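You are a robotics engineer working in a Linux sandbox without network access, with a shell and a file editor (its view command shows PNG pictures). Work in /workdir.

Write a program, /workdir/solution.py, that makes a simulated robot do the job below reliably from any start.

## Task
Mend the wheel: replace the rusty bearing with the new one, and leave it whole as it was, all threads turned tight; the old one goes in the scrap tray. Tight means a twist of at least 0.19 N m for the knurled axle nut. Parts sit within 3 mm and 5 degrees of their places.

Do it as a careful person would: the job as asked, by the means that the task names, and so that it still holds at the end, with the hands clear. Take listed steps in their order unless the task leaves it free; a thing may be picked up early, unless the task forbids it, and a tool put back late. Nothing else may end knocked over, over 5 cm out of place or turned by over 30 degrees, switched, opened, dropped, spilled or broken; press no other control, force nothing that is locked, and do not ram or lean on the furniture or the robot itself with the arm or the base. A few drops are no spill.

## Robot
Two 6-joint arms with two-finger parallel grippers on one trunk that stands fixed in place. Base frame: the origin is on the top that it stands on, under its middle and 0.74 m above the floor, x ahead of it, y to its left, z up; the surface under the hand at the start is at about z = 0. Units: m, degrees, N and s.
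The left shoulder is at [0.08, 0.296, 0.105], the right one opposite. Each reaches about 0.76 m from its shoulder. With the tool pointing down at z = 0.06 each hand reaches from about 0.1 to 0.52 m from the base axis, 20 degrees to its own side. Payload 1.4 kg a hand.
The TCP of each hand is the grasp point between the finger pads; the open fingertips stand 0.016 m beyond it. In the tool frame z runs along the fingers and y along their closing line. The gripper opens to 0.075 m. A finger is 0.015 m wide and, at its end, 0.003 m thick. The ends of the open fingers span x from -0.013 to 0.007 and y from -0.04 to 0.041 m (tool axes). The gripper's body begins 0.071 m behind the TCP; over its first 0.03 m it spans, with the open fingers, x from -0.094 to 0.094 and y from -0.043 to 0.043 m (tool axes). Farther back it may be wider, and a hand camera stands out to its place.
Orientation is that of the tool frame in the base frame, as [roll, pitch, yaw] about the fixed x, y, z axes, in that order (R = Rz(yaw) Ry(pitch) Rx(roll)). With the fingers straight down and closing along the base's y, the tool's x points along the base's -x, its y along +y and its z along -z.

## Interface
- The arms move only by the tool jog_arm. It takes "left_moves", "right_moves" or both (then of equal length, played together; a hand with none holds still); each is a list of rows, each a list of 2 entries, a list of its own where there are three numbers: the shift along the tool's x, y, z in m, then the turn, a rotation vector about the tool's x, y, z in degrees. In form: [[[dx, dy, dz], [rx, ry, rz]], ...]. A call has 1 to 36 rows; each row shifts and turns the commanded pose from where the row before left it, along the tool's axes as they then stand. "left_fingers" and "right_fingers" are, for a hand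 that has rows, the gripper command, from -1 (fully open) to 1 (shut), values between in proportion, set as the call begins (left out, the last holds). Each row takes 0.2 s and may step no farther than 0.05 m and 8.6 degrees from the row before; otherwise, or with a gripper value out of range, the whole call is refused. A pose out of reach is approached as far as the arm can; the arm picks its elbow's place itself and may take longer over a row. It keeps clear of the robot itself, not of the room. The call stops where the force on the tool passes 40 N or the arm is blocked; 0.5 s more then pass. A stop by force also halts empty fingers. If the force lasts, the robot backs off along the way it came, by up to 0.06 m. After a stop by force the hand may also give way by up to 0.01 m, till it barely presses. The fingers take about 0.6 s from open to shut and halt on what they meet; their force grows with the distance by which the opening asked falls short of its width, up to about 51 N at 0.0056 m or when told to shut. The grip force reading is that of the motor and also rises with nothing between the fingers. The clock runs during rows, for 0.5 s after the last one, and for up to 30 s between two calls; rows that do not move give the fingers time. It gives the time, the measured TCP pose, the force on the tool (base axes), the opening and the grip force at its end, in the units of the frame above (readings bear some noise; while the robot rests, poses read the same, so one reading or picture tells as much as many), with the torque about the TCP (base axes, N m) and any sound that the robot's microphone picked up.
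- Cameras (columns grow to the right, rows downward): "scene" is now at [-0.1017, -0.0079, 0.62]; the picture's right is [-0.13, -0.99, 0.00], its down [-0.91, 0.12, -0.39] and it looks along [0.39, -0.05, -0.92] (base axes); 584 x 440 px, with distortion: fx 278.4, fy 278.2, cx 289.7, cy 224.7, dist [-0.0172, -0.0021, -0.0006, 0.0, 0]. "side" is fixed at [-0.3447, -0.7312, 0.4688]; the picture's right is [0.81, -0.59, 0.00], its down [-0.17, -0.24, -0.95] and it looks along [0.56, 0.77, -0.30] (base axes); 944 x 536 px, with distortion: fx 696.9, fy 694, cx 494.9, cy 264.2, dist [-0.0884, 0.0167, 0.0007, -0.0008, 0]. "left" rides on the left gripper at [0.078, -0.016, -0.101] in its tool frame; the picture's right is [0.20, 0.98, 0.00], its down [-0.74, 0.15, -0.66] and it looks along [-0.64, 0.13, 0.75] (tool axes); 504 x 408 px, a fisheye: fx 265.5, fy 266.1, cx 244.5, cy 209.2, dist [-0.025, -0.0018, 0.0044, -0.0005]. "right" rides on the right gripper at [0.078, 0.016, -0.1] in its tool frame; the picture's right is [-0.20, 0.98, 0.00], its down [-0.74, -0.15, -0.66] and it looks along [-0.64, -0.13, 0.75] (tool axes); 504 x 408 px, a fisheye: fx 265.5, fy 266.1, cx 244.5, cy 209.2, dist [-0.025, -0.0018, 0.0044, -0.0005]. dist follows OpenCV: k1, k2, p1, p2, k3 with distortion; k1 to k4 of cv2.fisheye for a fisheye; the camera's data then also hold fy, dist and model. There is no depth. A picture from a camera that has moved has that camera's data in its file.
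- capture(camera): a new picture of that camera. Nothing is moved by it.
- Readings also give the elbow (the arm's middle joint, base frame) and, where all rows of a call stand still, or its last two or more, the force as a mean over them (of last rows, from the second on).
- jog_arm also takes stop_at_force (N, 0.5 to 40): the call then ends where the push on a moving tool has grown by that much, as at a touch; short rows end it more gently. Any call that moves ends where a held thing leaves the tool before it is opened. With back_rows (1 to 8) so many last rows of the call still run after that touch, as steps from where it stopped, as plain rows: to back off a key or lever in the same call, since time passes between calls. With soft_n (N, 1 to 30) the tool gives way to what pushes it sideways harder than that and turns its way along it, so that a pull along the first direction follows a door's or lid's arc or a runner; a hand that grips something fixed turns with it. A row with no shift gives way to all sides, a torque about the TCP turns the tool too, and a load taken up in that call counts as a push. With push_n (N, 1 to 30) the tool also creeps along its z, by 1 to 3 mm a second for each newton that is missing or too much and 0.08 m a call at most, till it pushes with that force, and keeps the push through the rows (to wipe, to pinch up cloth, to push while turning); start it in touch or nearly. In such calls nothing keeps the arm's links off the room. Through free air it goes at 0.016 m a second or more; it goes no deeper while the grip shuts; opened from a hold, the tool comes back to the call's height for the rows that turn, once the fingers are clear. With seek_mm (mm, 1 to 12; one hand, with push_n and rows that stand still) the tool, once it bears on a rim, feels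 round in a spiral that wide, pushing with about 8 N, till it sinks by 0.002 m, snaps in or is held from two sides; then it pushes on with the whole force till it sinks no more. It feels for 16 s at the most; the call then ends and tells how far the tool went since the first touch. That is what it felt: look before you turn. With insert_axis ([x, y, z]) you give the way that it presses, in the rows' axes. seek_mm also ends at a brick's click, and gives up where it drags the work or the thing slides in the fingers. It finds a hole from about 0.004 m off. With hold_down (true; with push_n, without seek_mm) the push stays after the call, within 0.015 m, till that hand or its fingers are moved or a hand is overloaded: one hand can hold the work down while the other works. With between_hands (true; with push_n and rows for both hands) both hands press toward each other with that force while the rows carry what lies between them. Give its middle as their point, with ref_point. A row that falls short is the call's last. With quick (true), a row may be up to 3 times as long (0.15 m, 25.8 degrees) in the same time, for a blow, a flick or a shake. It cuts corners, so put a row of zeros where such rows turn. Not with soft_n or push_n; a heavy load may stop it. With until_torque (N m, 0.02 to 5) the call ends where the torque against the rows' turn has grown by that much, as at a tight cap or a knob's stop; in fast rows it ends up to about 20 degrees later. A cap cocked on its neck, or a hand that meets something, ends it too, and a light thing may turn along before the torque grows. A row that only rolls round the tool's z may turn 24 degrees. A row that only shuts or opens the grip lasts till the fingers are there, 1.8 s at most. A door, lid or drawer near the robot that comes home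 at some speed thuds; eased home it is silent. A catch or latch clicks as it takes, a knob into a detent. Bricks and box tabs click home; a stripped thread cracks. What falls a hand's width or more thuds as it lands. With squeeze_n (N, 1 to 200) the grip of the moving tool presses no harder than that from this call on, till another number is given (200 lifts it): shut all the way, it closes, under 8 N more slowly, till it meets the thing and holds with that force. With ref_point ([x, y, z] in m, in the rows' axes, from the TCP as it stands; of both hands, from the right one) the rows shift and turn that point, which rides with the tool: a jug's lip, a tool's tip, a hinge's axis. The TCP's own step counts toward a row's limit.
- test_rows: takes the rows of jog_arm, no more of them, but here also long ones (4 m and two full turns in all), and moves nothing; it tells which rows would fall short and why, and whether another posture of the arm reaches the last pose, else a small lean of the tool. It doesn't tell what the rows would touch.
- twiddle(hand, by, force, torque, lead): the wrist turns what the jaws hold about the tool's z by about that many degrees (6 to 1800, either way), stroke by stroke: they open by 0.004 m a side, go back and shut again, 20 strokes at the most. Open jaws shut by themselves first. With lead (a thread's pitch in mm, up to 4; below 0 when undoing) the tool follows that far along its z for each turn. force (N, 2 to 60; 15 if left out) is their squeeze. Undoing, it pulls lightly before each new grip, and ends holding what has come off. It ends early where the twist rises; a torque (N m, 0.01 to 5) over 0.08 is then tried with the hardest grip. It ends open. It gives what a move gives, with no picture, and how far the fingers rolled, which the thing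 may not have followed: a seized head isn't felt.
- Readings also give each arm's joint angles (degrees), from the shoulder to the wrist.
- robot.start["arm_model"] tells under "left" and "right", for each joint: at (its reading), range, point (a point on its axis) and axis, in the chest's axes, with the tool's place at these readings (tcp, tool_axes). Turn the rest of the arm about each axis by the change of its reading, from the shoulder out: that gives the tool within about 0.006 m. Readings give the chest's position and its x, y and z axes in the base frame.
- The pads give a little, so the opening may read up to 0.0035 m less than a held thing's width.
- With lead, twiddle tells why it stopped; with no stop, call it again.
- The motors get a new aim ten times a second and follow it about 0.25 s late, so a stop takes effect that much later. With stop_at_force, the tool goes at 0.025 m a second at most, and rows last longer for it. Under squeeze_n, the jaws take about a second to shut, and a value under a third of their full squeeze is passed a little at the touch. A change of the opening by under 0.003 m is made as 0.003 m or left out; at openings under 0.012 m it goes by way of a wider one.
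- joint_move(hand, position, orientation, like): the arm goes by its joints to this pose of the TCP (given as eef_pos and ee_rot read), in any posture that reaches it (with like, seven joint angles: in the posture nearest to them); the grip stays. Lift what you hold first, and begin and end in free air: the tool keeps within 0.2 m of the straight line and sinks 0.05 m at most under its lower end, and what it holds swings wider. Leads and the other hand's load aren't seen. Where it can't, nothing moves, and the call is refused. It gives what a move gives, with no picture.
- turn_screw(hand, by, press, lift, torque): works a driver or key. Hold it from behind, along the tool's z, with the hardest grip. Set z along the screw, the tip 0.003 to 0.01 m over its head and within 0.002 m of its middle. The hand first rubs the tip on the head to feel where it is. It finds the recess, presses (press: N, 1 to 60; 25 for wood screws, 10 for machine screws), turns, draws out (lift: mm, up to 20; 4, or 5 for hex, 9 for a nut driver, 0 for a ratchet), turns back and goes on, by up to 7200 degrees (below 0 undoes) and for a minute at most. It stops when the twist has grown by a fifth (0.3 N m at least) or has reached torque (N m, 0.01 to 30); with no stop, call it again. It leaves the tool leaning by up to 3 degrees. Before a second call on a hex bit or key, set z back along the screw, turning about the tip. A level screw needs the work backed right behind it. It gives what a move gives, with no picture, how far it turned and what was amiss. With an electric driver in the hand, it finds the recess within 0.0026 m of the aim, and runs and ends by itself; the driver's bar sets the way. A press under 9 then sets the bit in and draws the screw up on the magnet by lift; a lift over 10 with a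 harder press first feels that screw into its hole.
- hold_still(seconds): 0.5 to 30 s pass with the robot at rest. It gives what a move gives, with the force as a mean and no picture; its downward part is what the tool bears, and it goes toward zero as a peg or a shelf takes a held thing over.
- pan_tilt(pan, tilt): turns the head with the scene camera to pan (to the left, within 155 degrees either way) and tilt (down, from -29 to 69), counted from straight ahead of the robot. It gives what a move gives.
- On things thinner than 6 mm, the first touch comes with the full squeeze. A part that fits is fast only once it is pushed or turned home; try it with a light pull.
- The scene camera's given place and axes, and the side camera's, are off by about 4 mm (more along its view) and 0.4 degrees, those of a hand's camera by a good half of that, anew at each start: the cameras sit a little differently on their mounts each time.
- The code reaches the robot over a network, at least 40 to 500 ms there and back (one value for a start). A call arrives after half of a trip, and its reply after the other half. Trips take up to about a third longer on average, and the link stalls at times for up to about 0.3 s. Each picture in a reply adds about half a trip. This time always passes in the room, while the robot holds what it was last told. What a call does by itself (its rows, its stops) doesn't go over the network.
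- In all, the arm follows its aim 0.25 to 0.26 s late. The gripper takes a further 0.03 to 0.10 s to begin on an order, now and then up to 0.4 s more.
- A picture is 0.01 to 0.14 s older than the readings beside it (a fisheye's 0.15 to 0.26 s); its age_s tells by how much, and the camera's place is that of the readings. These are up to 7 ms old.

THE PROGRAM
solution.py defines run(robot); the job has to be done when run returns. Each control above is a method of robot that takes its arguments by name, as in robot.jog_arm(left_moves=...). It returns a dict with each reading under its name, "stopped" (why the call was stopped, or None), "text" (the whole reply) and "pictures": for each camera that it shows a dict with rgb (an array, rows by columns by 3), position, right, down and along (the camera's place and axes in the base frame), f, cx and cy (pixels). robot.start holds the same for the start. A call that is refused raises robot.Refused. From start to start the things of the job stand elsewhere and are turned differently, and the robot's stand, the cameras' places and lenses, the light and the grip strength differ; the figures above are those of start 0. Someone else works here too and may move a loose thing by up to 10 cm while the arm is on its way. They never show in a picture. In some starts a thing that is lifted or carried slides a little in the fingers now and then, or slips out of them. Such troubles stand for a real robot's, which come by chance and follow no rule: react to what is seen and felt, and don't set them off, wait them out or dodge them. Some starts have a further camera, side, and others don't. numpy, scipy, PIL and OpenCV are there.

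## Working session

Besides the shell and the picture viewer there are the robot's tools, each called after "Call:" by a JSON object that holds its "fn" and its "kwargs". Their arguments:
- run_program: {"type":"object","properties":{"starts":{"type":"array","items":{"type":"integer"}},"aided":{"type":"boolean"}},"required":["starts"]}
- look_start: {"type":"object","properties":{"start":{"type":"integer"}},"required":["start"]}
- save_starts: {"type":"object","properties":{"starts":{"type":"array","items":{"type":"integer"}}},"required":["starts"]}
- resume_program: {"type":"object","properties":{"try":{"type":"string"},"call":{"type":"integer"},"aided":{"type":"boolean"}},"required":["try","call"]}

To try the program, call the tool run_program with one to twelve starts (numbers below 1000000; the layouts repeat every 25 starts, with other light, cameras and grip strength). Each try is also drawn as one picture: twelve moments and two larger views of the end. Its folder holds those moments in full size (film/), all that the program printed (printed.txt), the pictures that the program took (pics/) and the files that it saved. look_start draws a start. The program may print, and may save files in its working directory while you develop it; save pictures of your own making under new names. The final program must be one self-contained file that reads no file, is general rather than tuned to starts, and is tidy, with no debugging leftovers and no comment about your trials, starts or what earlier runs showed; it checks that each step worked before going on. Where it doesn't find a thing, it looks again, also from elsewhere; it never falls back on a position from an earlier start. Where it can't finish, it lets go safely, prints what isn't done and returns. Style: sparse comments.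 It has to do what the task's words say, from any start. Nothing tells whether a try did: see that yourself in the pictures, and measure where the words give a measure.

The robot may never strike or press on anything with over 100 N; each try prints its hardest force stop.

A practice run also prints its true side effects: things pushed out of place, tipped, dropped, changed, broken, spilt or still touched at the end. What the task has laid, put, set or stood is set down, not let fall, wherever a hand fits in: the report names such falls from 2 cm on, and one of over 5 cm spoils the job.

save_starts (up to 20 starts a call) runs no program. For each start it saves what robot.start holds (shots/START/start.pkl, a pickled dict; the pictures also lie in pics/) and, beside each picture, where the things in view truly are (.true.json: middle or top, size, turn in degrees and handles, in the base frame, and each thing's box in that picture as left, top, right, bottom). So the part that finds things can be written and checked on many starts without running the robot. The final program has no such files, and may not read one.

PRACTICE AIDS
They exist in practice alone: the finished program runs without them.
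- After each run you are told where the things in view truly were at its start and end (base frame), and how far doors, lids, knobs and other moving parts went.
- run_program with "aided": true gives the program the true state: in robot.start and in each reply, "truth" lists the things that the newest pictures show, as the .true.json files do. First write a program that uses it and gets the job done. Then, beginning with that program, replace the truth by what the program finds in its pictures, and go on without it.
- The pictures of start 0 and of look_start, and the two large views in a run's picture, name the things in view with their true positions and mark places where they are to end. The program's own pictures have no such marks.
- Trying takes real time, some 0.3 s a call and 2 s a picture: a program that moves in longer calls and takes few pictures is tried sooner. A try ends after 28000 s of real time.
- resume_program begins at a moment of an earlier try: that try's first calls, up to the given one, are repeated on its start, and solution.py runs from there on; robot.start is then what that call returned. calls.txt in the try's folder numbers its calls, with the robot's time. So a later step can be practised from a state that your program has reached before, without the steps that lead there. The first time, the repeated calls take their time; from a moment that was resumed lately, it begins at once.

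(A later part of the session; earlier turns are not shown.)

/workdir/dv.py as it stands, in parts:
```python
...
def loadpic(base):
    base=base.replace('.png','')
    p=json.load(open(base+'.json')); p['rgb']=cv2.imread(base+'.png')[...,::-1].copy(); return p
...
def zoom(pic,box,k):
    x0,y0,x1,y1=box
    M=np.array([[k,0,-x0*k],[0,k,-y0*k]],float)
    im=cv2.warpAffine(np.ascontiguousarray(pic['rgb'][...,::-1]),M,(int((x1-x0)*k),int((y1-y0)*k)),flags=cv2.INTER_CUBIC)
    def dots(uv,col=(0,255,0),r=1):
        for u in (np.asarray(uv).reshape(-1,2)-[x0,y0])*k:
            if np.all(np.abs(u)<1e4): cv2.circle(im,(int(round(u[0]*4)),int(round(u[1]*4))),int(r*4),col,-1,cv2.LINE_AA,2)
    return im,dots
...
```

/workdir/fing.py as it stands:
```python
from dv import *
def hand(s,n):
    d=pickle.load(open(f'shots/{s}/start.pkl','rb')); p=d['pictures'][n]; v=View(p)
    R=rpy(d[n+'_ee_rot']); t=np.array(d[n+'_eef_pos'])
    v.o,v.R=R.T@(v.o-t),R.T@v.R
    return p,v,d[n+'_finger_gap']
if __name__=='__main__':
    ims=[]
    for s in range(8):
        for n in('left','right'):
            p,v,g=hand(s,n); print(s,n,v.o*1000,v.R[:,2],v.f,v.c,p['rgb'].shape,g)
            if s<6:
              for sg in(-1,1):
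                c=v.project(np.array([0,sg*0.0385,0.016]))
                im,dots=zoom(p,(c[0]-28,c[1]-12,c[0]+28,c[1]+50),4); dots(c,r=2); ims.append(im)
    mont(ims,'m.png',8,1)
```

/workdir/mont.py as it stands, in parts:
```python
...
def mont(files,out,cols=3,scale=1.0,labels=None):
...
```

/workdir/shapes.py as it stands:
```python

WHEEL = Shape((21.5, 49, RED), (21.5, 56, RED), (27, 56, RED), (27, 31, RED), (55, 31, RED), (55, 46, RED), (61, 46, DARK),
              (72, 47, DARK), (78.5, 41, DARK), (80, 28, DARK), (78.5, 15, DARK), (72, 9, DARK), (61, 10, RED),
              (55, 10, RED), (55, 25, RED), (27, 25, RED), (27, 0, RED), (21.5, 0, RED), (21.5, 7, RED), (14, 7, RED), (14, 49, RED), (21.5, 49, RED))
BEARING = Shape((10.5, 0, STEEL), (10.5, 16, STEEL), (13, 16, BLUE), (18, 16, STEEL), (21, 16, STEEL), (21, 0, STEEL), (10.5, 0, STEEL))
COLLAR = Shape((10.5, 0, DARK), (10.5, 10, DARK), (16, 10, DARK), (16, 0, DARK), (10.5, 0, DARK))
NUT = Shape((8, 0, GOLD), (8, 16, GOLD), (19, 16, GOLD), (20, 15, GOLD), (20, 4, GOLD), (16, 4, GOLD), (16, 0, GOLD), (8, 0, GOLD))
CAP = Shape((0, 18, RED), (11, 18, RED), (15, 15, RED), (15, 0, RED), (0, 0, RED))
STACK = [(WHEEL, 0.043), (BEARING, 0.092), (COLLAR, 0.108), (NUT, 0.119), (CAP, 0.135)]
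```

```bash
cd /workdir && cat arm.py devlib.py
```

```text
LEAD_UP = np.radians([0.35, 0.6, 0.72, 0.66, 0.56, 0.46])
LEAD_DOWN = np.radians([0.43, 0.74, 1.0, 0.66, 0.64, 0.54])
STILL = [[0, 0, 0], [0, 0, 0]]


class Trouble(Exception):
    pass


class Arm:
    """One arm. Poses are true ones: the read joints plus offsets learnt from the hand camera."""

    def __init__(self, robot, name, model):
        self.robot, self.name = robot, name
        self.chain = Chain(model, np.array(robot.start['chest position']))
        self.base = self.chain.pt[0]
        self.off = np.radians([0, 1.0, 0.5, 1.5, 0, 0])
        self.cov = np.diag(np.radians([2.5, 1.2, 1.2, 2.5, 2.0, 2.0]) ** 2)
        self.read(robot.start)
        self.aim, self.seen_at = self.q.copy(), self.q.copy()

    def read(self, reply):
        n = self.name
        self.reply = reply
        joints = np.radians(np.array(reply[n + '_joint angles'])[self.chain.idx])
        R = Rot.from_euler('xyz', reply[n + '_ee_rot'], degrees=True).as_matrix()
        self.read_pose = np.array(reply[n + '_eef_pos']), R
        self.q = self.chain.ik(*self.read_pose, joints, margin=-5)[0]
        self.force, self.moment = np.array(reply[n + '_contact_force']), np.array(reply[n + '_moment'])
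        self.gap = reply[n + '_finger_gap']
        return reply

    @property
    def pose(self):
        return self.chain.fk(self.q + self.off)[:2]

    def heading(self, p):
        return np.degrees(np.arctan2(p[1] - self.base[1], p[0] - self.base[0]))

    def solve(self, p, R, seed=None, margin=1.0):
        q, miss = self.chain.ik(p, R, self.q if seed is None else seed, margin, self.off)
        return q, miss

    def anchor(self):
        """Makes the commanded pose a known one."""
        p, R = self.read_pose
        angles = Rot.from_matrix(R).as_euler('xyz', degrees=True)
        self.aim = self.q.copy()
        self.read(self.robot.joint_move(hand=self.name, position=p.tolist(), orientation=angles.tolist()))

    def jog(self, rows, fingers=None, **options):
        if fingers is not None:
            options[self.name + '_fingers'] = fingers
        reply = self.read(self.robot.jog_arm(**{self.name + '_moves': rows}, **options))
        if reply['stopped'] or 'out of reach' in reply['text']:
            self.aim = self.q.copy()
            raise Trouble(reply['stopped'] or reply['text'][-400:])
        return reply

    def drive(self, path, rest=2, lead=1.0, **options):
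        """Follows joint positions, each aim leading by the joint's friction."""
        rows, last = [], self.q.copy()
        p0, R0 = self.chain.fk(self.aim)[:2]
        for q in path:
            step = q - last
            moving = np.abs(step) > np.radians(0.025)
            last = np.where(moving, q, last)
            self.aim = np.where(moving, q + lead * np.where(step > 0, LEAD_UP, -LEAD_DOWN), self.aim)
            self.aim = np.clip(self.aim, *(self.chain.lim + [0.003, -0.003]).T)
            p, R = self.chain.fk(self.aim)[:2]
            rows.append([(R0.T @ (p - p0)).tolist(), np.degrees(logr(R0.T @ R)).tolist()])
            p0, R0 = p, R
        rows += [STILL] * rest
        for i in range(0, len(rows), 36):
            reply = self.jog(rows[i:i + 36], **options)
        return reply

    def roll(self, angle, wait=0, pace=22.0, **options):
        """Turns the commanded pose about the tool's own axis."""
        n = int(np.ceil(abs(angle) / pace))
        p, R = self.chain.fk(self.aim)[:2]
        for i in range(n):
            R = R @ rotv([0, 0, np.radians(angle / n)])
            self.aim = self.chain.ik(p, R, self.aim, margin=-20)[0]
        return self.jog([STILL] * wait + [[[0, 0, 0], [0, 0, angle / n]]] * n, **options)

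    def path(self, *goals, step=0.025):
        """Joint positions along straight lines through the goal poses, easing off at the end."""
        (p0, R0), q, out = self.pose, self.q, []
        for i, (p, R) in enumerate(goals):
            w = logr(R0.T @ R)
            n = max(1, int(np.ceil(max(np.linalg.norm(p - p0) / step, np.degrees(np.linalg.norm(w)) / 5))))
            shares = list(np.arange(1, n + 1) / n)
            if i == len(goals) - 1 and n > 1:
                shares[-1:] = [1 - 0.5 / n, 1 - 0.2 / n, 1 - 0.05 / n, 1]
            for s in shares:
                q, miss = self.solve(p0 + s * (p - p0), R0 @ rotv(s * w), q)
                out.append(q)
            p0, R0 = p, R
        return out

    def glide(self, *goals, **options):
        """Goes by the joints through the goal poses."""
        q0, out = self.q, []
        for p, R in goals:
            q1 = self.chain.ik(p, R, None, 1.0, self.off)[0]
            n = int(np.degrees(np.abs(q1 - q0)).sum() / 6.5) + 1
            out += [q0 + s * (q1 - q0) for s in np.arange(1, n + 1) / n]
            q0 = q1
        return self.drive(out, **options)

    def move(self, *goals, step=0.025, **options):
        return self.drive(self.path(*goals, step=step), **options)

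    def settle(self, p, R, tol=0.0004, tries=6):
        for _ in range(tries):
            here, axes = self.pose
            d = p - here
            if np.hypot(d[0], d[1]) < tol and abs(d[2]) < 2 * tol and np.linalg.norm(logr(axes.T @ R)) < 25 * tol:
                return True
            self.move((p, R))
        return False

    def look(self):
        pic = self.robot.capture(camera=self.name)['pictures'][self.name]
        view = View(pic)
        p, R = self.read_pose
        view.mount = R.T @ (view.o - p), R.T @ view.R
        self.place_view(view)
        return view

    def place_view(self, view):
        p, R = self.pose
        view.o, view.R = p + R @ view.mount[0], R @ view.mount[1]

    def learn(self, seen, known, pivot, noise=(0.0002, 0.0002, 0.0002, 0.004, 0.004)):
        """Updates the joint offsets so that a body seen by the hand camera comes to lie where it is known to be."""
        gone = np.degrees(np.abs(self.q - self.seen_at))
        self.cov = self.cov + np.diag(np.radians(0.05 + 0.1 * np.tanh(gone) + 0.008 * gone.max()) ** 2)
        self.seen_at = self.q.copy()
        p, R = self.pose
        point, axis = R.T @ (seen.at(pivot) - p), R.T @ seen.axis
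        start = self.off.copy()
        for _ in range(3):
            p, R, J, _ = self.chain.fk(self.q + self.off)
            H = np.vstack([J[:3] + np.cross(J[3:].T, R @ point).T, np.cross(J[3:].T, R @ axis).T[:2]])
            e = np.r_[known.at(pivot) - p - R @ point, (known.axis - R @ axis)[:2]]
            K = self.cov @ H.T @ np.linalg.inv(H @ self.cov @ H.T + np.diag(np.square(noise)))
            self.off = start + K @ (e + H @ (self.off - start))
        self.cov = (np.eye(6) - K @ H) @ self.cov

import pickle, time
np.set_printoptions(precision=1, suppress=True, linewidth=200)

T0=time.time()
def show(A, tag=''):
    r = A.reply; p, R = A.pose
    extra = [l for l in r['text'].split('\n') if not l.startswith(('left_', 'right_', 'chest', 'head', 'clock')) and 'allow a turn' not in l]
    print(f"{tag} t={r['clock']}/{time.time()-T0:.0f} p={p*1000} z={np.degrees(R[:2,2])} q5={np.degrees(A.q[3]):.1f} F={A.force} M={A.moment*100} gap={A.gap*1000:.1f} g={r[A.name+'_grasp_force']}", r['stopped'] or '', *extra)

def truth(r, keys=('bearing', 'wheel', 'collar', 'nut', 'cap')):
    return '; '.join(f"{o['name'][:9]} {[round(x*1000) for x in o['centre']]} t{o['tilt']} y{o['yaw']:.0f}" for o in r.get('truth', []) if any(k in o['name'] for k in keys))

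def sight(A, parts, W, pivot=0.1, others=(), wide=True):
    v = A.look(); b = Body(parts, W)
    s = search(v, b, pivot=pivot) if wide else 0
    q = track(v, b, others, pivot=pivot, reaches=(12, 6, 3, 2, 2))
    print('  sight s=%.2f q=%.2f' % (s, q), (b.at(pivot) - W - pivot * UP) * 1000, np.degrees(b.axis[:2]))
    if q > 0.4: A.learn(b, Body(parts, W), pivot); A.place_view(v)
    return v

MODEL = __MODEL__
def yawof(A):
    R=A.pose[1]; return np.degrees(np.arctan2(-R[1,0],-R[0,0]))
```

```bash
cd /workdir && cat e10.py e11.py fing2.py
```

```text
def run(robot):
    L=Arm(robot,'left',robot.start['arm_model']['left']); L.anchor()
    W=np.array([0.165,0.05,0]); az=L.heading(W)
    def tr(keys=('knurl',)): 
        t=robot.capture(camera='side'); print('   ',truth(t,keys))
    def state(tag): print('STATE',tag,np.degrees(L.off).tolist(),np.degrees(L.aim).tolist())
    def park(P,h,tilt=0):
        P=np.array([*P,0]); a=L.heading(P); R1=tool(a,tilt)
        p,R=L.pose
        L.move((np.r_[P[:2],p[2]],tool(a,max(tilt,10))),(P+[0,0,h+0.015],R1),step=0.035); show(L,'over')
        L.move((P+[0,0,h-0.003],R1),step=0.005); show(L,'down')
        L.jog([STILL]*2,fingers=-1); show(L,'open')
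        L.move((P+[0,0,h+0.05],R1)); L.look()
        L.move((P+[0,0,0.18],tool(a,8)),(W+[0,0,0.18],tool(az,6)),step=0.04); show(L,'back')
    L.move((np.array([0.25,0.26,0.17]),tool(-10,10)),(np.array([0.2,0.17,0.21]),tool(az,20)),(W+[0,0,0.21],tool(az,20))); show(L)
    sight(L,STACK,W)
    L.move((W+[0,0,0.18],tool(az,6))); show(L)
    sight(L,STACK,W); print(np.degrees(L.off))
    R=tool(az,0)
    L.move((W+[0,0,0.155],R),step=0.006); show(L)
    L.jog([STILL]*4,fingers=1); show(L,'grip')
    L.move((W+[0,0,0.17],R),(W+[0,0.0,0.18],tool(az,5)),step=0.006); show(L)
    park((0.27,0.25),0.02)
    sight(L,STACK[:-1],W)
    z=0.139
    L.move((W+[0,0,z],tool(az-95)),step=0.02); show(L,'at'); print(np.degrees(L.q))
    for k in range(22):
        L.roll(-190,wait=3,fingers=1); show(L,'turn %.1f'%(yawof(L)-az)); z0=L.pose[0][2]
        if k==0: print(np.degrees(L.q))
        if k>7:
            L.move((W+[0,0,z+0.007],tool(az+95))); show(L,'pull'); tr()
            if L.pose[0][2]-z0>0.003: break
        z+=0.0008
        L.move((W+[0,0,z],tool(az+95)),rest=0,lead=0,fingers=-0.6)
        L.roll(190); show(L,'at')
        if k in(0,4): tr()
    state('nut free')
    L.move((W+[0,0,0.172],tool(az+95)),step=0.006); show(L,'lift'); L.look(); tr()
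    L.move((W+[0,0,0.185],tool(az,8)))
    park((0.27,0.32),z-0.119-0.0008*k)
    for parts,zg,foot,P,tilt,top in ((STACK[:3],0.1255,0.108,(0.27,0.39),0,0.17),(STACK[:2],0.117,0.092,(0.18,0.2),0,0.173),(STACK[:1],0.094,0.043,(0.2,0.52),15,0.205)):
        sight(L,parts,W)
        R=tool(az,tilt)
        L.move((W+[0,0,0.17],R),(W+[0,0,zg+0.01],R),step=0.015); sight(L,parts,W)
        L.move((W+[0,0,zg],R),step=0.005); L.settle(W+[0,0,zg],R,tol=0.0008,tries=3); show(L,'at')
        L.jog([STILL]*4,fingers=1); show(L,'grip'); L.look()
        state('gripped')
        for zz in (zg+0.01,zg+0.03,top):
            L.move((W+[0,0,zz],R),step=0.008); show(L,'lift')
        L.look(); tr(('bearing', 'wheel', 'collar', 'nut', 'cap'))
        park(P,zg-foot,tilt)
    L.look(); robot.capture(camera='scene'); tr(('bearing', 'wheel', 'collar', 'nut', 'cap'))
    state('end')
def run(robot):
    L=Arm(robot,'left',MODEL['left']); L.anchor()
    L.off=np.radians([1.1833, 0.0409, 0.3904, -0.2675, 2.3547, -0.2119]); L.cov*=0.05
    A=Arm(robot,'right',MODEL['right']); A.anchor()
    W=np.array([0.165,0.05,0]); az=L.heading(W)
    ALL=('bearing', 'wheel', 'collar', 'nut', 'cap')
    def tr(keys=ALL): 
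        t=robot.capture(camera='side'); print('   ',truth(t,keys))
    def state(tag):
        for a in (L,A): print('STATE',tag,a.name,np.degrees(a.off).round(3).tolist(),np.degrees(a.aim).round(3).tolist())
    P=np.array([0.25,0.46,0]); R1=tool(L.heading(P))
    L.move((np.array([0.22,0.22,0.08]),tool(-30)),(np.array([0.25,0.3,0.08]),tool(0)),(P+[0,0,0.08],R1),(P+[0,0,0.04],R1),step=0.035)
    L.move((P+[0,0,0.023],R1),step=0.005); show(L,'down')
    L.jog([STILL]*2,fingers=-1); L.move((P+[0,0,0.1],R1))
    ar=A.heading(W); RT=tool(ar-120,-25)
    A.move((np.array([0.3,-0.28,0.19]),tool(0,15)))
    A.glide((np.array([0.2,-0.05,0.21]),RT)); show(A); print(np.degrees(A.q))
    A.move((W+[0,0,0.2],RT)); show(A)
    sight(A,STACK[:1],W,pivot=0.09)
    A.move((W+[0,0,0.17],RT)); show(A)
    sight(A,STACK[:1],W,pivot=0.09); print(np.degrees(A.off))
    A.move((np.array([0.2,-0.12,0.2]),RT)); show(A)
    R=tool(az,15)
    L.glide((np.array([0.24,0.22,0.19]),tool(-25,10)),(W+[0,0,0.19],R)); 
    sight(L,STACK[:1],W,pivot=0.09)
    G=W+[0,0,0.087]-0.008*R[:,2]
    L.move((G+[0,0,0.015],R),step=0.015); sight(L,STACK[:1],W,pivot=0.09)
    L.move((G,R),step=0.005); L.settle(G,R,tol=0.0008,tries=3); show(L,'at')
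    L.jog([STILL]*4,fingers=1); show(L,'grip'); L.look()
    for dz in (0.01,0.03,0.07,0.115):
        L.move((G+[0,0,dz],R),step=0.008); show(L,'lift %g'%(G[2]+dz)); print(np.degrees(L.aim-L.q))
    L.look(); A.look(); tr()
    P=np.array([0.12,0.57,0]); R1=tool(L.heading(P),15); h=G[2]-0.043
    L.glide((np.array([0.25,0.25,0.2]),tool(-15,15)),(P+[0,0,0.17],R1)); show(L)
    L.move((P+[0,0,h+0.015],R1)); show(L); L.look()
    L.move((P+[0,0,h],R1),step=0.005); show(L,'down')
    robot.capture(camera='scene'); tr()
    log=[]
    for p,Rr in (([0.2,-0.08,0.15],tool(ar,20)),([0.18,-0.02,0.19],tool(ar,20)),([0.2,-0.05,0.21],RT),([0.165,0.05,0.2],RT),([0.165,0.05,0.17],RT)):
        A.glide((np.array(p),Rr)); show(A); v=A.look(); log.append((v.o,v.R,A.q.copy(),A.off.copy()))
    pickle.dump(log,open('log.pkl','wb'))
    state('end')
from fing import *
from scipy.optimize import minimize
H=[hand(s,n)+(n,) for s in range(40) for n in('left','right')]
def outline(F,gap,side):
    P=(F/1000+[0,gap/2,0])*[1,side,1]
    return np.vstack([np.linspace(a,b,k+1)[:-1]+(b-a)/2/k for a,b,k in zip(P[:-1],P[1:],(14,3,4,12))]), np.repeat(np.diff(P,axis=0),(14,3,4,12),axis=0)
def score(v,S,F,gap,side,shifts):
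    P,T=outline(F,gap,side); uv=v.project(P); n=unit(v.project(P+0.01*T)-uv)[:,::-1]*[-side,side]
    a,b=(v.sample(S,uv+shifts[:,None]+s*n) for s in(1,-1))
    return np.clip(a-b,-0.3,0.5).mean(1)
g=np.arange(-10,10.1,0.25); SH=np.stack(np.meshgrid(g,g),-1).reshape(-1,2)
F=np.array([[7,8,-6],[5,2.5,16],[5,0,16],[-2,0,16],[-13,0,0.]])
Ss=[np.log(np.maximum(v.rgb[...,0]-0.5*v.rgb[...,2],0)+15) for p,v,gap,n in H]
for it in range(4):
    res=[]
    for (p,v,gap,n),S in zip(H,Ss):
        r=[]
        for side in(-1,1):
            sc=score(v,S,F,gap,side,SH); r.append((*SH[sc.argmax()],sc.max()))
        res.append(r)
    res=np.array(res)
    print(F.round(1).tolist(),res[...,2].mean(),res[...,2].min(),'mean shift',res[0::2,:,:2].mean(0).ravel(),res[1::2,:,:2].mean(0).ravel(),'sd',res[...,:2].std(0).ravel())
    if it==3: break
    mean=np.stack([res[0::2,:,:2].mean(0),res[1::2,:,:2].mean(0)])
    def mk(x): return np.array([[x[0]+2,x[1],-6],[x[0],x[2],x[5]],[x[0],0,x[5]],[x[3],0,x[5]],[x[4],0,0]])
    def cost(x):
        return -np.mean([score(v,S,mk(x),gap,side,(res[i,k,:2]-mean[i%2,k])[None])[0] for i,((p,v,gap,n),S) in enumerate(zip(H,Ss)) if i<40 for k,side in enumerate((-1,1))])
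    x0=[F[1,0],F[0,1],F[1,1],F[3,0],F[4,0],F[1,2]]
    r=minimize(lambda x:cost(np.r_[x,16]),x0[:5],method='Nelder-Mead',options=dict(maxfev=250,initial_simplex=np.vstack([x0[:5],x0[:5]+np.eye(5)*1.0]))); F=mk(np.r_[r.x,16])
T=[]
for (p,v,gap,n),r in zip(H,res):
    P=np.array([[0.004,s*(gap/2+0.001),0.01] for s in(-1,1)]); uv=v.project(P)
    J=np.column_stack([(v.project(P+1e-5*e)-uv).ravel()/1e-5 for e in np.eye(3)])
    t=np.linalg.lstsq(J,r[:,:2].ravel(),rcond=None)[0]; T.append(np.r_[t*1000,np.abs(J@t-r[:,:2].ravel()).max()])
T=np.array(T); print(T[:20].round(1)); print(T.mean(0),T.std(0),np.abs(T).max(0))
ims=[]
for i in range(12):
    p,v,gap,n=H[i]
    for k,side in enumerate((-1,1)):
        c=v.project(np.array([0,side*0.0385,0.016])); im,dots=zoom(p,(c[0]-28,c[1]-16,c[0]+28,c[1]+40),4)
        dots(v.project(outline(F,gap,side)[0])+res[i,k,:2]); ims.append(im)
mont(ims,'m.png',8)
```

View /workdir/start0/pics/000_scene.png

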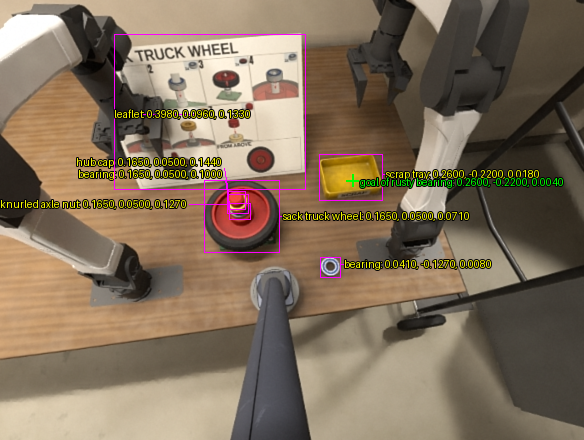

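View /workdir/start0/pics/000_side.png

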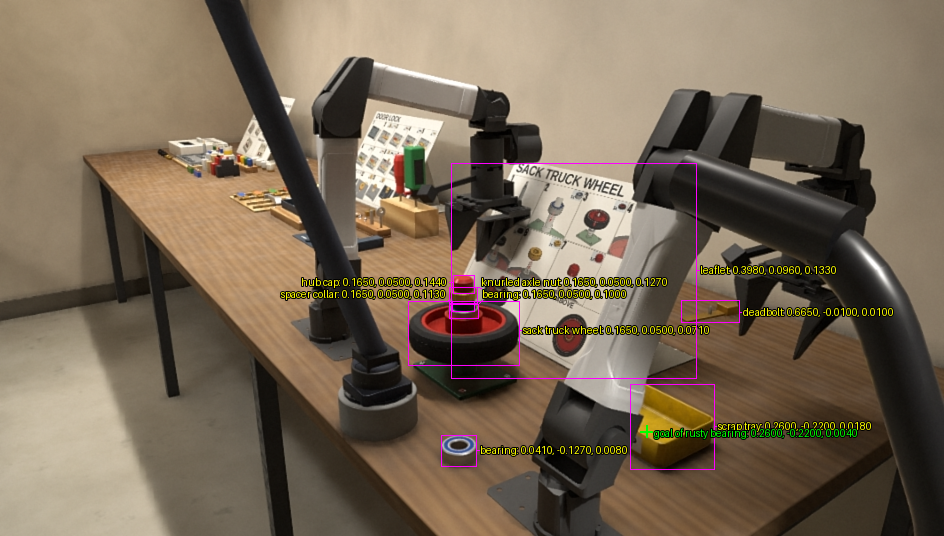

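```bash
cd /workdir && cat dv.py mont.py top.py fing.py reach.py; ls runs; ls runs/013_start0/pics | tail -30; tail -15 runs/013_start0/calls.txt | cut -c1-200; cat shots/0/pics/*scene*.true.json | head -c 3000
```

```text
import pickle,json,sys,glob
exec(open('/workdir/kin.py').read()); exec(open('/workdir/vis.py').read())
from mont import mont
np.set_printoptions(precision=3, suppress=True, linewidth=200)
def loadpic(base):
    base=base.replace('.png','')
    p=json.load(open(base+'.json')); p['rgb']=cv2.imread(base+'.png')[...,::-1].copy(); return p
def ringpts(o,ax,r,z,n=120):
    a=np.linspace(0,2*np.pi,n,endpoint=False); return o+np.c_[r*np.cos(a),r*np.sin(a),np.full(n,z)]@frame(ax).T
def zoom(pic,box,k):
    x0,y0,x1,y1=box
    M=np.array([[k,0,-x0*k],[0,k,-y0*k]],float)
    im=cv2.warpAffine(np.ascontiguousarray(pic['rgb'][...,::-1]),M,(int((x1-x0)*k),int((y1-y0)*k)),flags=cv2.INTER_CUBIC)
    def dots(uv,col=(0,255,0),r=1):
        for u in (np.asarray(uv).reshape(-1,2)-[x0,y0])*k:
            if np.all(np.abs(u)<1e4): cv2.circle(im,(int(round(u[0]*4)),int(round(u[1]*4))),int(r*4),col,-1,cv2.LINE_AA,2)
    return im,dots
exec(open('/workdir/trk.py').read()); exec(open('/workdir/shapes.py').read())
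def overlay(pic,v,k=3,box=None,pad=12,lasts=None):
    lasts=lasts or [v.last]
    alluv=np.vstack([l[1] for l in lasts])
    if box is None: box=(*(alluv.min(0)-pad).astype(int),*(alluv.max(0)+pad).astype(int))
    im,dots=zoom(pic,box,k)
    for (P,uv,n,a,b,off,clear,res) in lasts:
        fit=uv+n*(off-res)[:,None]
        good=(clear>0.3)&(np.abs(res)<1)
        dots(fit[good],(0,255,0)); dots(fit[~good],(255,0,255))
    return im
def rpy(a): return Rot.from_euler('xyz',a,degrees=True).as_matrix()
import cv2,sys,numpy as np
def mont(files,out,cols=3,scale=1.0,labels=None):
    ims=[cv2.imread(f) if isinstance(f,str) else f for f in files]
    h=max(i.shape[0] for i in ims); w=max(i.shape[1] for i in ims)
    rows=(len(ims)+cols-1)//cols
    M=np.zeros((rows*h,cols*w,3),np.uint8)
    for k,i in enumerate(ims):
        r,c=divmod(k,cols); M[r*h:r*h+i.shape[0],c*w:c*w+i.shape[1]]=i
        lab=labels[k] if labels else (files[k][-22:] if isinstance(files[k],str) else str(k))
        cv2.putText(M,str(lab),(c*w+3,r*h+14),0,0.45,(0,255,255),1)
    if scale!=1: M=cv2.resize(M,None,fx=scale,fy=scale,interpolation=cv2.INTER_AREA if scale<1 else cv2.INTER_CUBIC)
    cv2.imwrite(out,M)
if __name__=='__main__':
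    mont(sys.argv[4:],sys.argv[1],int(sys.argv[2]),float(sys.argv[3]))
from dv import *
def ortho(v,rgb,z=0,res=0.004,xr=(-0.15,0.65),yr=(-0.65,0.95)):
    X,Y=np.meshgrid(np.arange(xr[1],xr[0],-res),np.arange(yr[1],yr[0],-res),indexing='ij')
    uv=v.project(np.stack([X,Y,X*0+z],-1)); im=v.sample(rgb,uv); im[~v.usable(uv)]=0
    return im
if __name__=='__main__':
    ims=[]
    for s in range(25):
        d=pickle.load(open(f'shots/{s}/start.pkl','rb')); p=d['pictures']['scene']; v=View(p)
        im=ortho(v,np.ascontiguousarray(p['rgb'][...,::-1]))
        for y in (-0.5,0.5,0.7): cv2.line(im,(int((0.95-y)/0.004),0),(int((0.95-y)/0.004),199),(0,255,0))
        for x in (0,0.3): cv2.line(im,(0,int((0.65-x)/0.004)),(399,int((0.65-x)/0.004)),(0,255,0))
        ims.append(im)
    mont(ims,'m.png',4,1.0)
from dv import *
def hand(s,n):
    d=pickle.load(open(f'shots/{s}/start.pkl','rb')); p=d['pictures'][n]; v=View(p)
    R=rpy(d[n+'_ee_rot']); t=np.array(d[n+'_eef_pos'])
    v.o,v.R=R.T@(v.o-t),R.T@v.R
    return p,v,d[n+'_finger_gap']
if __name__=='__main__':
    ims=[]
    for s in range(8):
        for n in('left','right'):
            p,v,g=hand(s,n); print(s,n,v.o*1000,v.R[:,2],v.f,v.c,p['rgb'].shape,g)
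            if s<6:
              for sg in(-1,1):
                c=v.project(np.array([0,sg*0.0385,0.016]))
                im,dots=zoom(p,(c[0]-28,c[1]-12,c[0]+28,c[1]+50),4); dots(c,r=2); ims.append(im)
    mont(ims,'m.png',8,1)
from dv import *
np.set_printoptions(precision=1, suppress=True, linewidth=200)
d=pickle.load(open('shots/0/start.pkl','rb'))
ch={n:Chain(d['arm_model'][n],np.array(d['chest position'])) for n in('left','right')}
def margin(c,p,R,q=None):
    lim=c.lim.copy(); 
    q,m=c.ik(p,R,q,margin=-30)
    if m>1e-3: return -99,q
    return np.degrees(np.minimum(q-lim[:,0],lim[:,1]-q).min()),q
if __name__=='__main__':
 for n in('left','right'):
  for y in(-0.05,0,0.05,0.1):
    c=ch[n]; W=np.array([0.165,y,0]); az=np.degrees(np.arctan2(y-c.pt[0][1],0.165-c.pt[0][0]))
    out=[]
    for tilt in(-15,-20,-25,-30,-40):
        best=[]
        for sg in(1,-1):
            b=(-99,0,None)
            for dy in range(90,145,3):
                m1,q1=margin(c,W+[0,0,0.17],tool(az+sg*dy,tilt)); m2,q2=margin(c,W+[0,0,0.05],tool(az+sg*dy,tilt),q1)
                if min(m1,m2)>b[0]: b=(min(m1,m2),sg*dy,q1)
            best.append('%d:%.0f'%(b[1],b[0]))
        out.append('t%d '%tilt+'/'.join(best))
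    print(n,y,'az%.0f'%az,'  '.join(out))
003_start0
004_start0
005_start0
005_start1
005_start9
006_start0
007_start0
007_start1
008_start0
009_start0
010_start0
010_start1
011_start0
012_start0
013_start0
014_start0
014_start1
014_start2
014_start4
144_right.json
144_right.png
148_left.json
148_left.png
150_left.json
150_left.png
153_left.json
153_left.png
159_left.json
159_left.png
160_right.json
160_right.png
161_side.json
161_side.png
164_left.json
164_left.png
167_scene.json
167_scene.png
168_side.json
168_side.png
170_right.json
170_right.png
172_right.json
172_right.png
175_right.json
175_right.png
177_right.json
177_right.png
179_right.json
179_right.png
132 280.0 s jog_arm
133 280.1 s capture
134 282.2 s jog_arm
135 282.3 s capture
136 282.5 s capture
137 289.1 s jog_arm
138 289.2 s capture
139 292.3 s jog_arm
140 292.4 s capture
141 298.5 s jog_arm
142 298.6 s capture
143 301.7 s jog_arm
144 301.8 s capture
145 303.5 s jog_arm
146 303.6 s capture
{"time_s": 0.0, "things": [{"name": "bearing", "centre": [0.041, -0.127, 0.008], "size": [0.042, 0.042, 0.016], "yaw": -161.0, "tilt": 0, "foot_top_z": [0.0, 0.016], "box": [320, 257, 340, 277]}, {"name": "sack truck wheel", "centre": [0.165, 0.05, 0.071], "size": [0.16, 0.16, 0.056], "yaw": -90.0, "tilt": 0, "foot_top_z": [0.043, 0.099], "box": [204, 180, 279, 252]}, {"name": "bearing", "centre": [0.165, 0.05, 0.1], "size": [0.042, 0.042, 0.016], "yaw": -90.0, "tilt": 0, "foot_top_z": [0.092, 0.108], "box": [229, 203, 250, 219]}, {"name": "spacer collar", "centre": [0.165, 0.05, 0.113], "size": [0.032, 0.032, 0.01], "yaw": -90.0, "tilt": 0, "foot_top_z": [0.108, 0.118]}, {"name": "knurled axle nut", "centre": [0.165, 0.05, 0.127], "size": [0.04, 0.04, 0.016], "yaw": -90.0, "tilt": 0, "foot_top_z": [0.119, 0.135], "box":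 [227, 194, 248, 213]}, {"name": "hub cap", "centre": [0.165, 0.05, 0.144], "size": [0.03, 0.03, 0.018], "yaw": -90.0, "tilt": 0, "foot_top_z": [0.135, 0.153], "box": [228, 191, 245, 209]}, {"name": "scrap tray inside", "top": [0.26, -0.22, 0.004], "size": [0.132, 0.092], "yaw": -90.0}, {"name": "leaflet", "centre": [0.398, 0.096, 0.133], "size": [0.42, 0.193, 0.265], "yaw": -91.0, "tilt": 0, "foot_top_z": [0.0, 0.265], "box": [114, 34, 305, 189]}, {"name": "scrap tray", "centre": [0.26, -0.22, 0.018], "size": [0.14, 0.1, 0.036], "yaw": -90.0, "tilt": 0, "foot_top_z": [0.0, 0.036], "box": [319, 154, 382, 200]}, {"name": "deadbolt", "centre": [0.665, -0.01, 0.01], "size": [0.124, 0.03, 0.019], "yaw": -11.0, "tilt": 0, "foot_top_z": [0.0, 0.019]}]}
```

```bash
cd /workdir && python3 mont.py m.png 3 1.0 runs/013_start0/pics/{170,172,175,177,179}_right.png runs/013_start0/pics/164_left.png; tail -30 runs/013_start0/printed.txt | cut -c1-260; wc -l runs/013_start0/calls.txt; head -3 runs/013_start0/calls.txt
```

```text
 t=238.7/284 p=[165.1  49.7 201.2] z=[-16.4  17.9] q5=78.0 F=[-2.8 -6.7 -4.7] M=[0. 8. 3.] gap=74.9 g=0.0 
  sight s=0.61 q=0.82 [-4.1 -2.7 -7.4] [-0.1  2.3]
 t=241.1/289 p=[165.1  50.  171.2] z=[-16.5  18.2] q5=71.2 F=[ 1.4 -0.5  3.3] M=[ 1. 11.  4.] gap=74.9 g=0.0 
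  sight s=0.68 q=0.75 [-0.7 -0.7  0.3] [ 0.4 -0.2]
[-1.2  0.2  0.5  0.9 -1.2 -1.2]
 t=244.8/294 p=[ 216.2 -111.2  198.8] z=[-12.4  19.8] q5=87.4 F=[-1.3  1.8 -3.9] M=[11.  1. -7.] gap=74.9 g=0.0 
  sight s=0.83 q=0.83 [ 1.4 -1.6  0.2] [ 0.2 -0.3]
  sight s=0.47 q=0.63 [-2.   0.6  0.6] [ 0.1 -0.5]
at t=257.4/309 p=[163.7  52.5  93.9] z=[  5.8 -13.7] q5=55.0 F=[ 0.8 -0.8  2. ] M=[ 6.  7. -3.] gap=74.9 g=0.0 
grip t=259.0/312 p=[164.7  52.9  93.8] z=[  6.  -13.6] q5=55.0 F=[ 0.8 -0.2  4.5] M=[8. 5. 4.] gap=53.3 g=50.8 
lift 0.104727 t=261.2/318 p=[163.3  53.3  98. ] z=[  5.7 -13.5] q5=56.2 F=[  0.5   3.8 -10.6] M=[-14.   1.  -5.] gap=53.3 g=51.3 
[ 0.2 -0.6 -2.6  2.  -0.7  0.3]
lift 0.124727 t=263.6/322 p=[165.5  54.  115.9] z=[  5.4 -12.7] q5=61.2 F=[ -3.9   4.9 -10.4] M=[-11. -10.   4.] gap=53.3 g=50.9 
[-0.  -0.1 -2.3  1.6 -0.6 -0. ]
lift 0.164727 t=266.6/327 p=[165.4  53.8 156.7] z=[  5.6 -12.4] q5=70.6 F=[ -0.3   6.5 -11. ] M=[-10.   3.  -7.] gap=53.3 g=51.0 
[ 0.5 -0.1 -2.2  1.2  0.2  0.5]
lift 0.209727 t=269.7/331 p=[162.9  54.9 201.4] z=[  4.8 -11.7] q5=82.0 F=[ -0.7   4.5 -10.8] M=[-2. -5.  2.] gap=53.3 g=51.3 
[ 0.4 -0.2 -2.1  0.3 -0.5  0.3]
    bearing [41, -127, 8] t0 y-161; sack truc [161, 52, 178] t2 y-90; bearing [250, 458, 8] t0 y25; spacer co [269, 387, 5] t0 y0; knurled a [272, 317, 8] t0 y-38; hub cap [265, 250, 9] t0 y-36; rusty bea [165, 50, 42] t0 y-90
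 t=277.6/347 p=[116.2 567.3 160.7] z=[ 1.6 12.9] q5=72.2 F=[ 0.5 -6.8 -9.8] M=[-4.  8.  4.] gap=52.6 g=46.7 
 t=280.0/351 p=[118.8 564.9  59.7] z=[ 2.6 13. ] q5=48.7 F=[-0.3  1.4 -1.4] M=[-3.  5.  7.] gap=52.6 g=47.1 
down t=282.2/355 p=[116.6 563.   54. ] z=[ 2.5 12.7] q5=47.7 F=[0.7 2.2 9.3] M=[ 3. 20.  8.] gap=52.6 g=47.1 
    bearing [41, -127, 8] t0 y-161; sack truc [119, 561, 29] t3 y60; bearing [250, 458, 8] t0 y25; spacer co [269, 387, 5] t0 y0; knurled a [272, 317, 8] t0 y-38; hub cap [265, 250, 9] t0 y-36; rusty bea [165, 50, 42] t0 y-90
 t=289.1/369 p=[199.4 -80.6 150.1] z=[ 5.5 18.8] q5=62.3 F=[3.1 2.7 2.2] M=[-2. 10. -1.] gap=74.9 g=0.0 
 t=292.3/374 p=[179.1 -20.4 190.8] z=[ 5.5 18.6] q5=70.1 F=[-0.3 -5.1 -4. ] M=[5. 6. 8.] gap=74.9 g=0.1 
 t=298.5/383 p=[204.  -47.5 208.7] z=[-15.4  18.3] q5=86.8 F=[0.7 1.3 2.6] M=[ -6. -11.   6.] gap=74.9 g=0.1 
 t=301.7/389 p=[165.3  50.4 200.7] z=[-16.5  17.9] q5=78.5 F=[-2.5 -6.5 -3.8] M=[-2. 10.  7.] gap=74.9 g=0.0 
 t=303.5/393 p=[164.3  49.6 169.1] z=[-16.8  17.5] q5=71.8 F=[5.4 5.5 2.6] M=[6. 8. 4.] gap=74.9 g=0.1 
STATE end left [1.055, -0.519, 1.119, -0.826, 2.403, -0.243] [-78.971, 0.144, 121.344, 44.384, 86.957, -0.291]
STATE end right [-1.195, 0.169, 0.549, 0.918, -1.159, -1.151] [57.745, 8.863, 91.782, 71.099, 67.394, 105.788]
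146 runs/013_start0/calls.txt
1 0.8 s joint_move
2 6.7 s jog_arm
3 6.8 s capture
```

View /workdir/m.png

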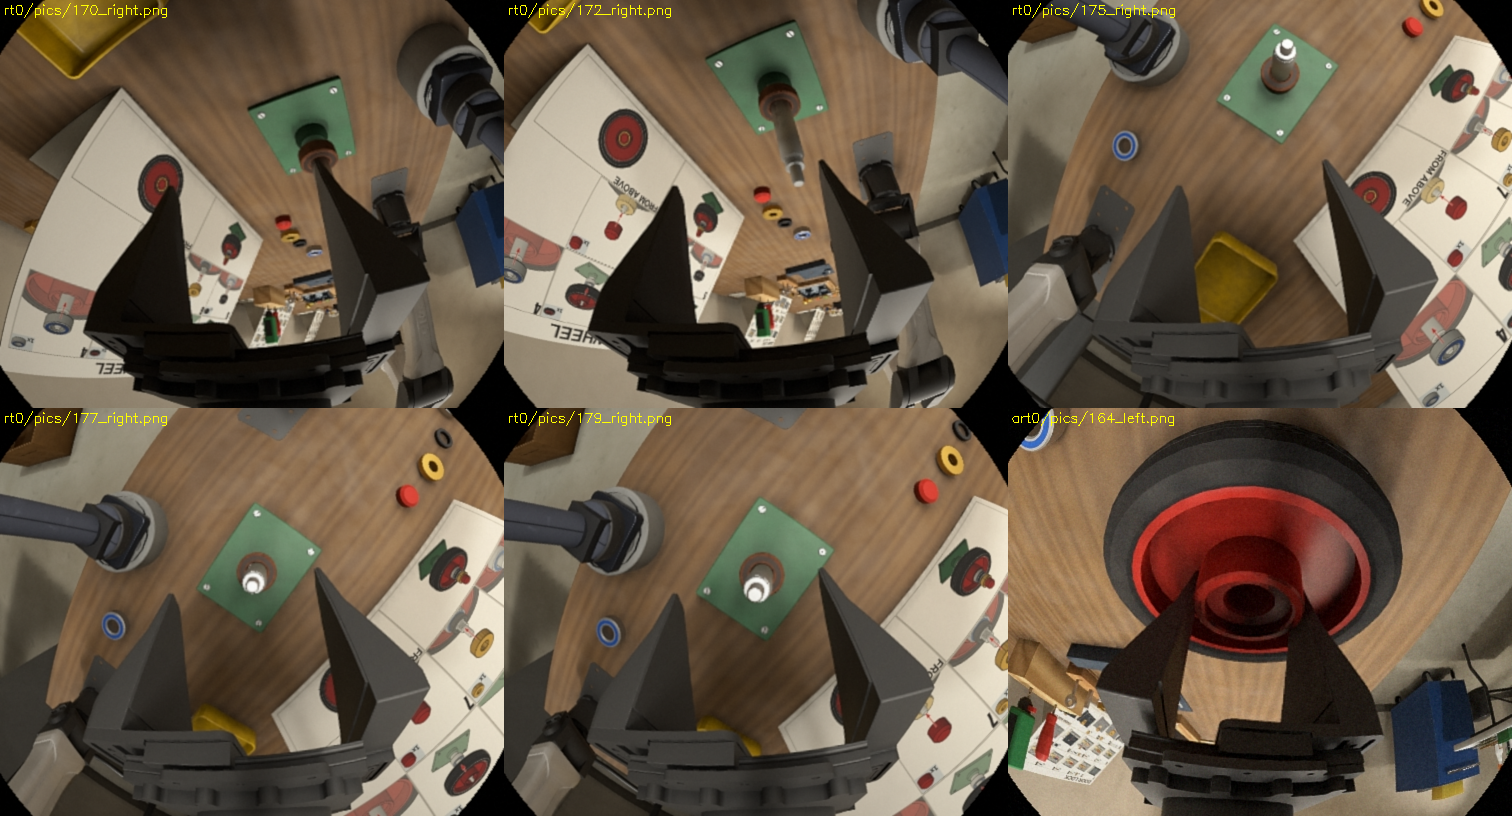

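```bash
cd /workdir && cat > z1.py <<'E'
from dv import *
ims=[]
for n,box in (('172',(220,50,330,195)),('175',(225,20,335,120)),('179',(200,115,310,215))):
    p=loadpic(f'runs/013_start0/pics/{n}_right'); im,_=zoom(p,box,5); ims.append(im)
mont(ims,'m.png',3)
p=loadpic('runs/013_start0/pics/179_right'); 
for y in (152,157,162,168): print(y,[tuple(p['rgb'][y,x]) for x in range(226,258,3)].__repr__().replace('np.uint8',''))
E
python3 z1.py
```

```text
152 [((94), (121), (93)), ((94), (120), (93)), ((92), (120), (92)), ((93), (119), (92)), ((98), (117), (91)), ((91), (76), (55)), ((95), (69), (54)), ((84), (68), (59)), ((83), (71), (62)), ((84), (70), (60)), ((88), (69), (59))]
157 [((92), (120), (92)), ((92), (120), (92)), ((89), (115), (88)), ((92), (112), (86)), ((95), (71), (50)), ((88), (66), (54)), ((81), (68), (59)), ((95), (71), (57)), ((68), (47), (32)), ((70), (62), (48)), ((83), (76), (63))]
162 [((88), (115), (88)), ((87), (114), (87)), ((88), (113), (87)), ((89), (87), (64)), ((97), (68), (53)), ((78), (66), (57)), ((89), (66), (52)), ((68), (52), (38)), ((93), (88), (76)), ((94), (89), (76)), ((94), (88), (75))]
168 [((84), (111), (84)), ((83), (109), (83)), ((82), (107), (82)), ((87), (77), (55)), ((92), (67), (53)), ((74), (64), (56)), ((90), (81), (73)), ((93), (89), (81)), ((117), (114), (107)), ((143), (140), (133)), ((139), (134), (125))]
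```

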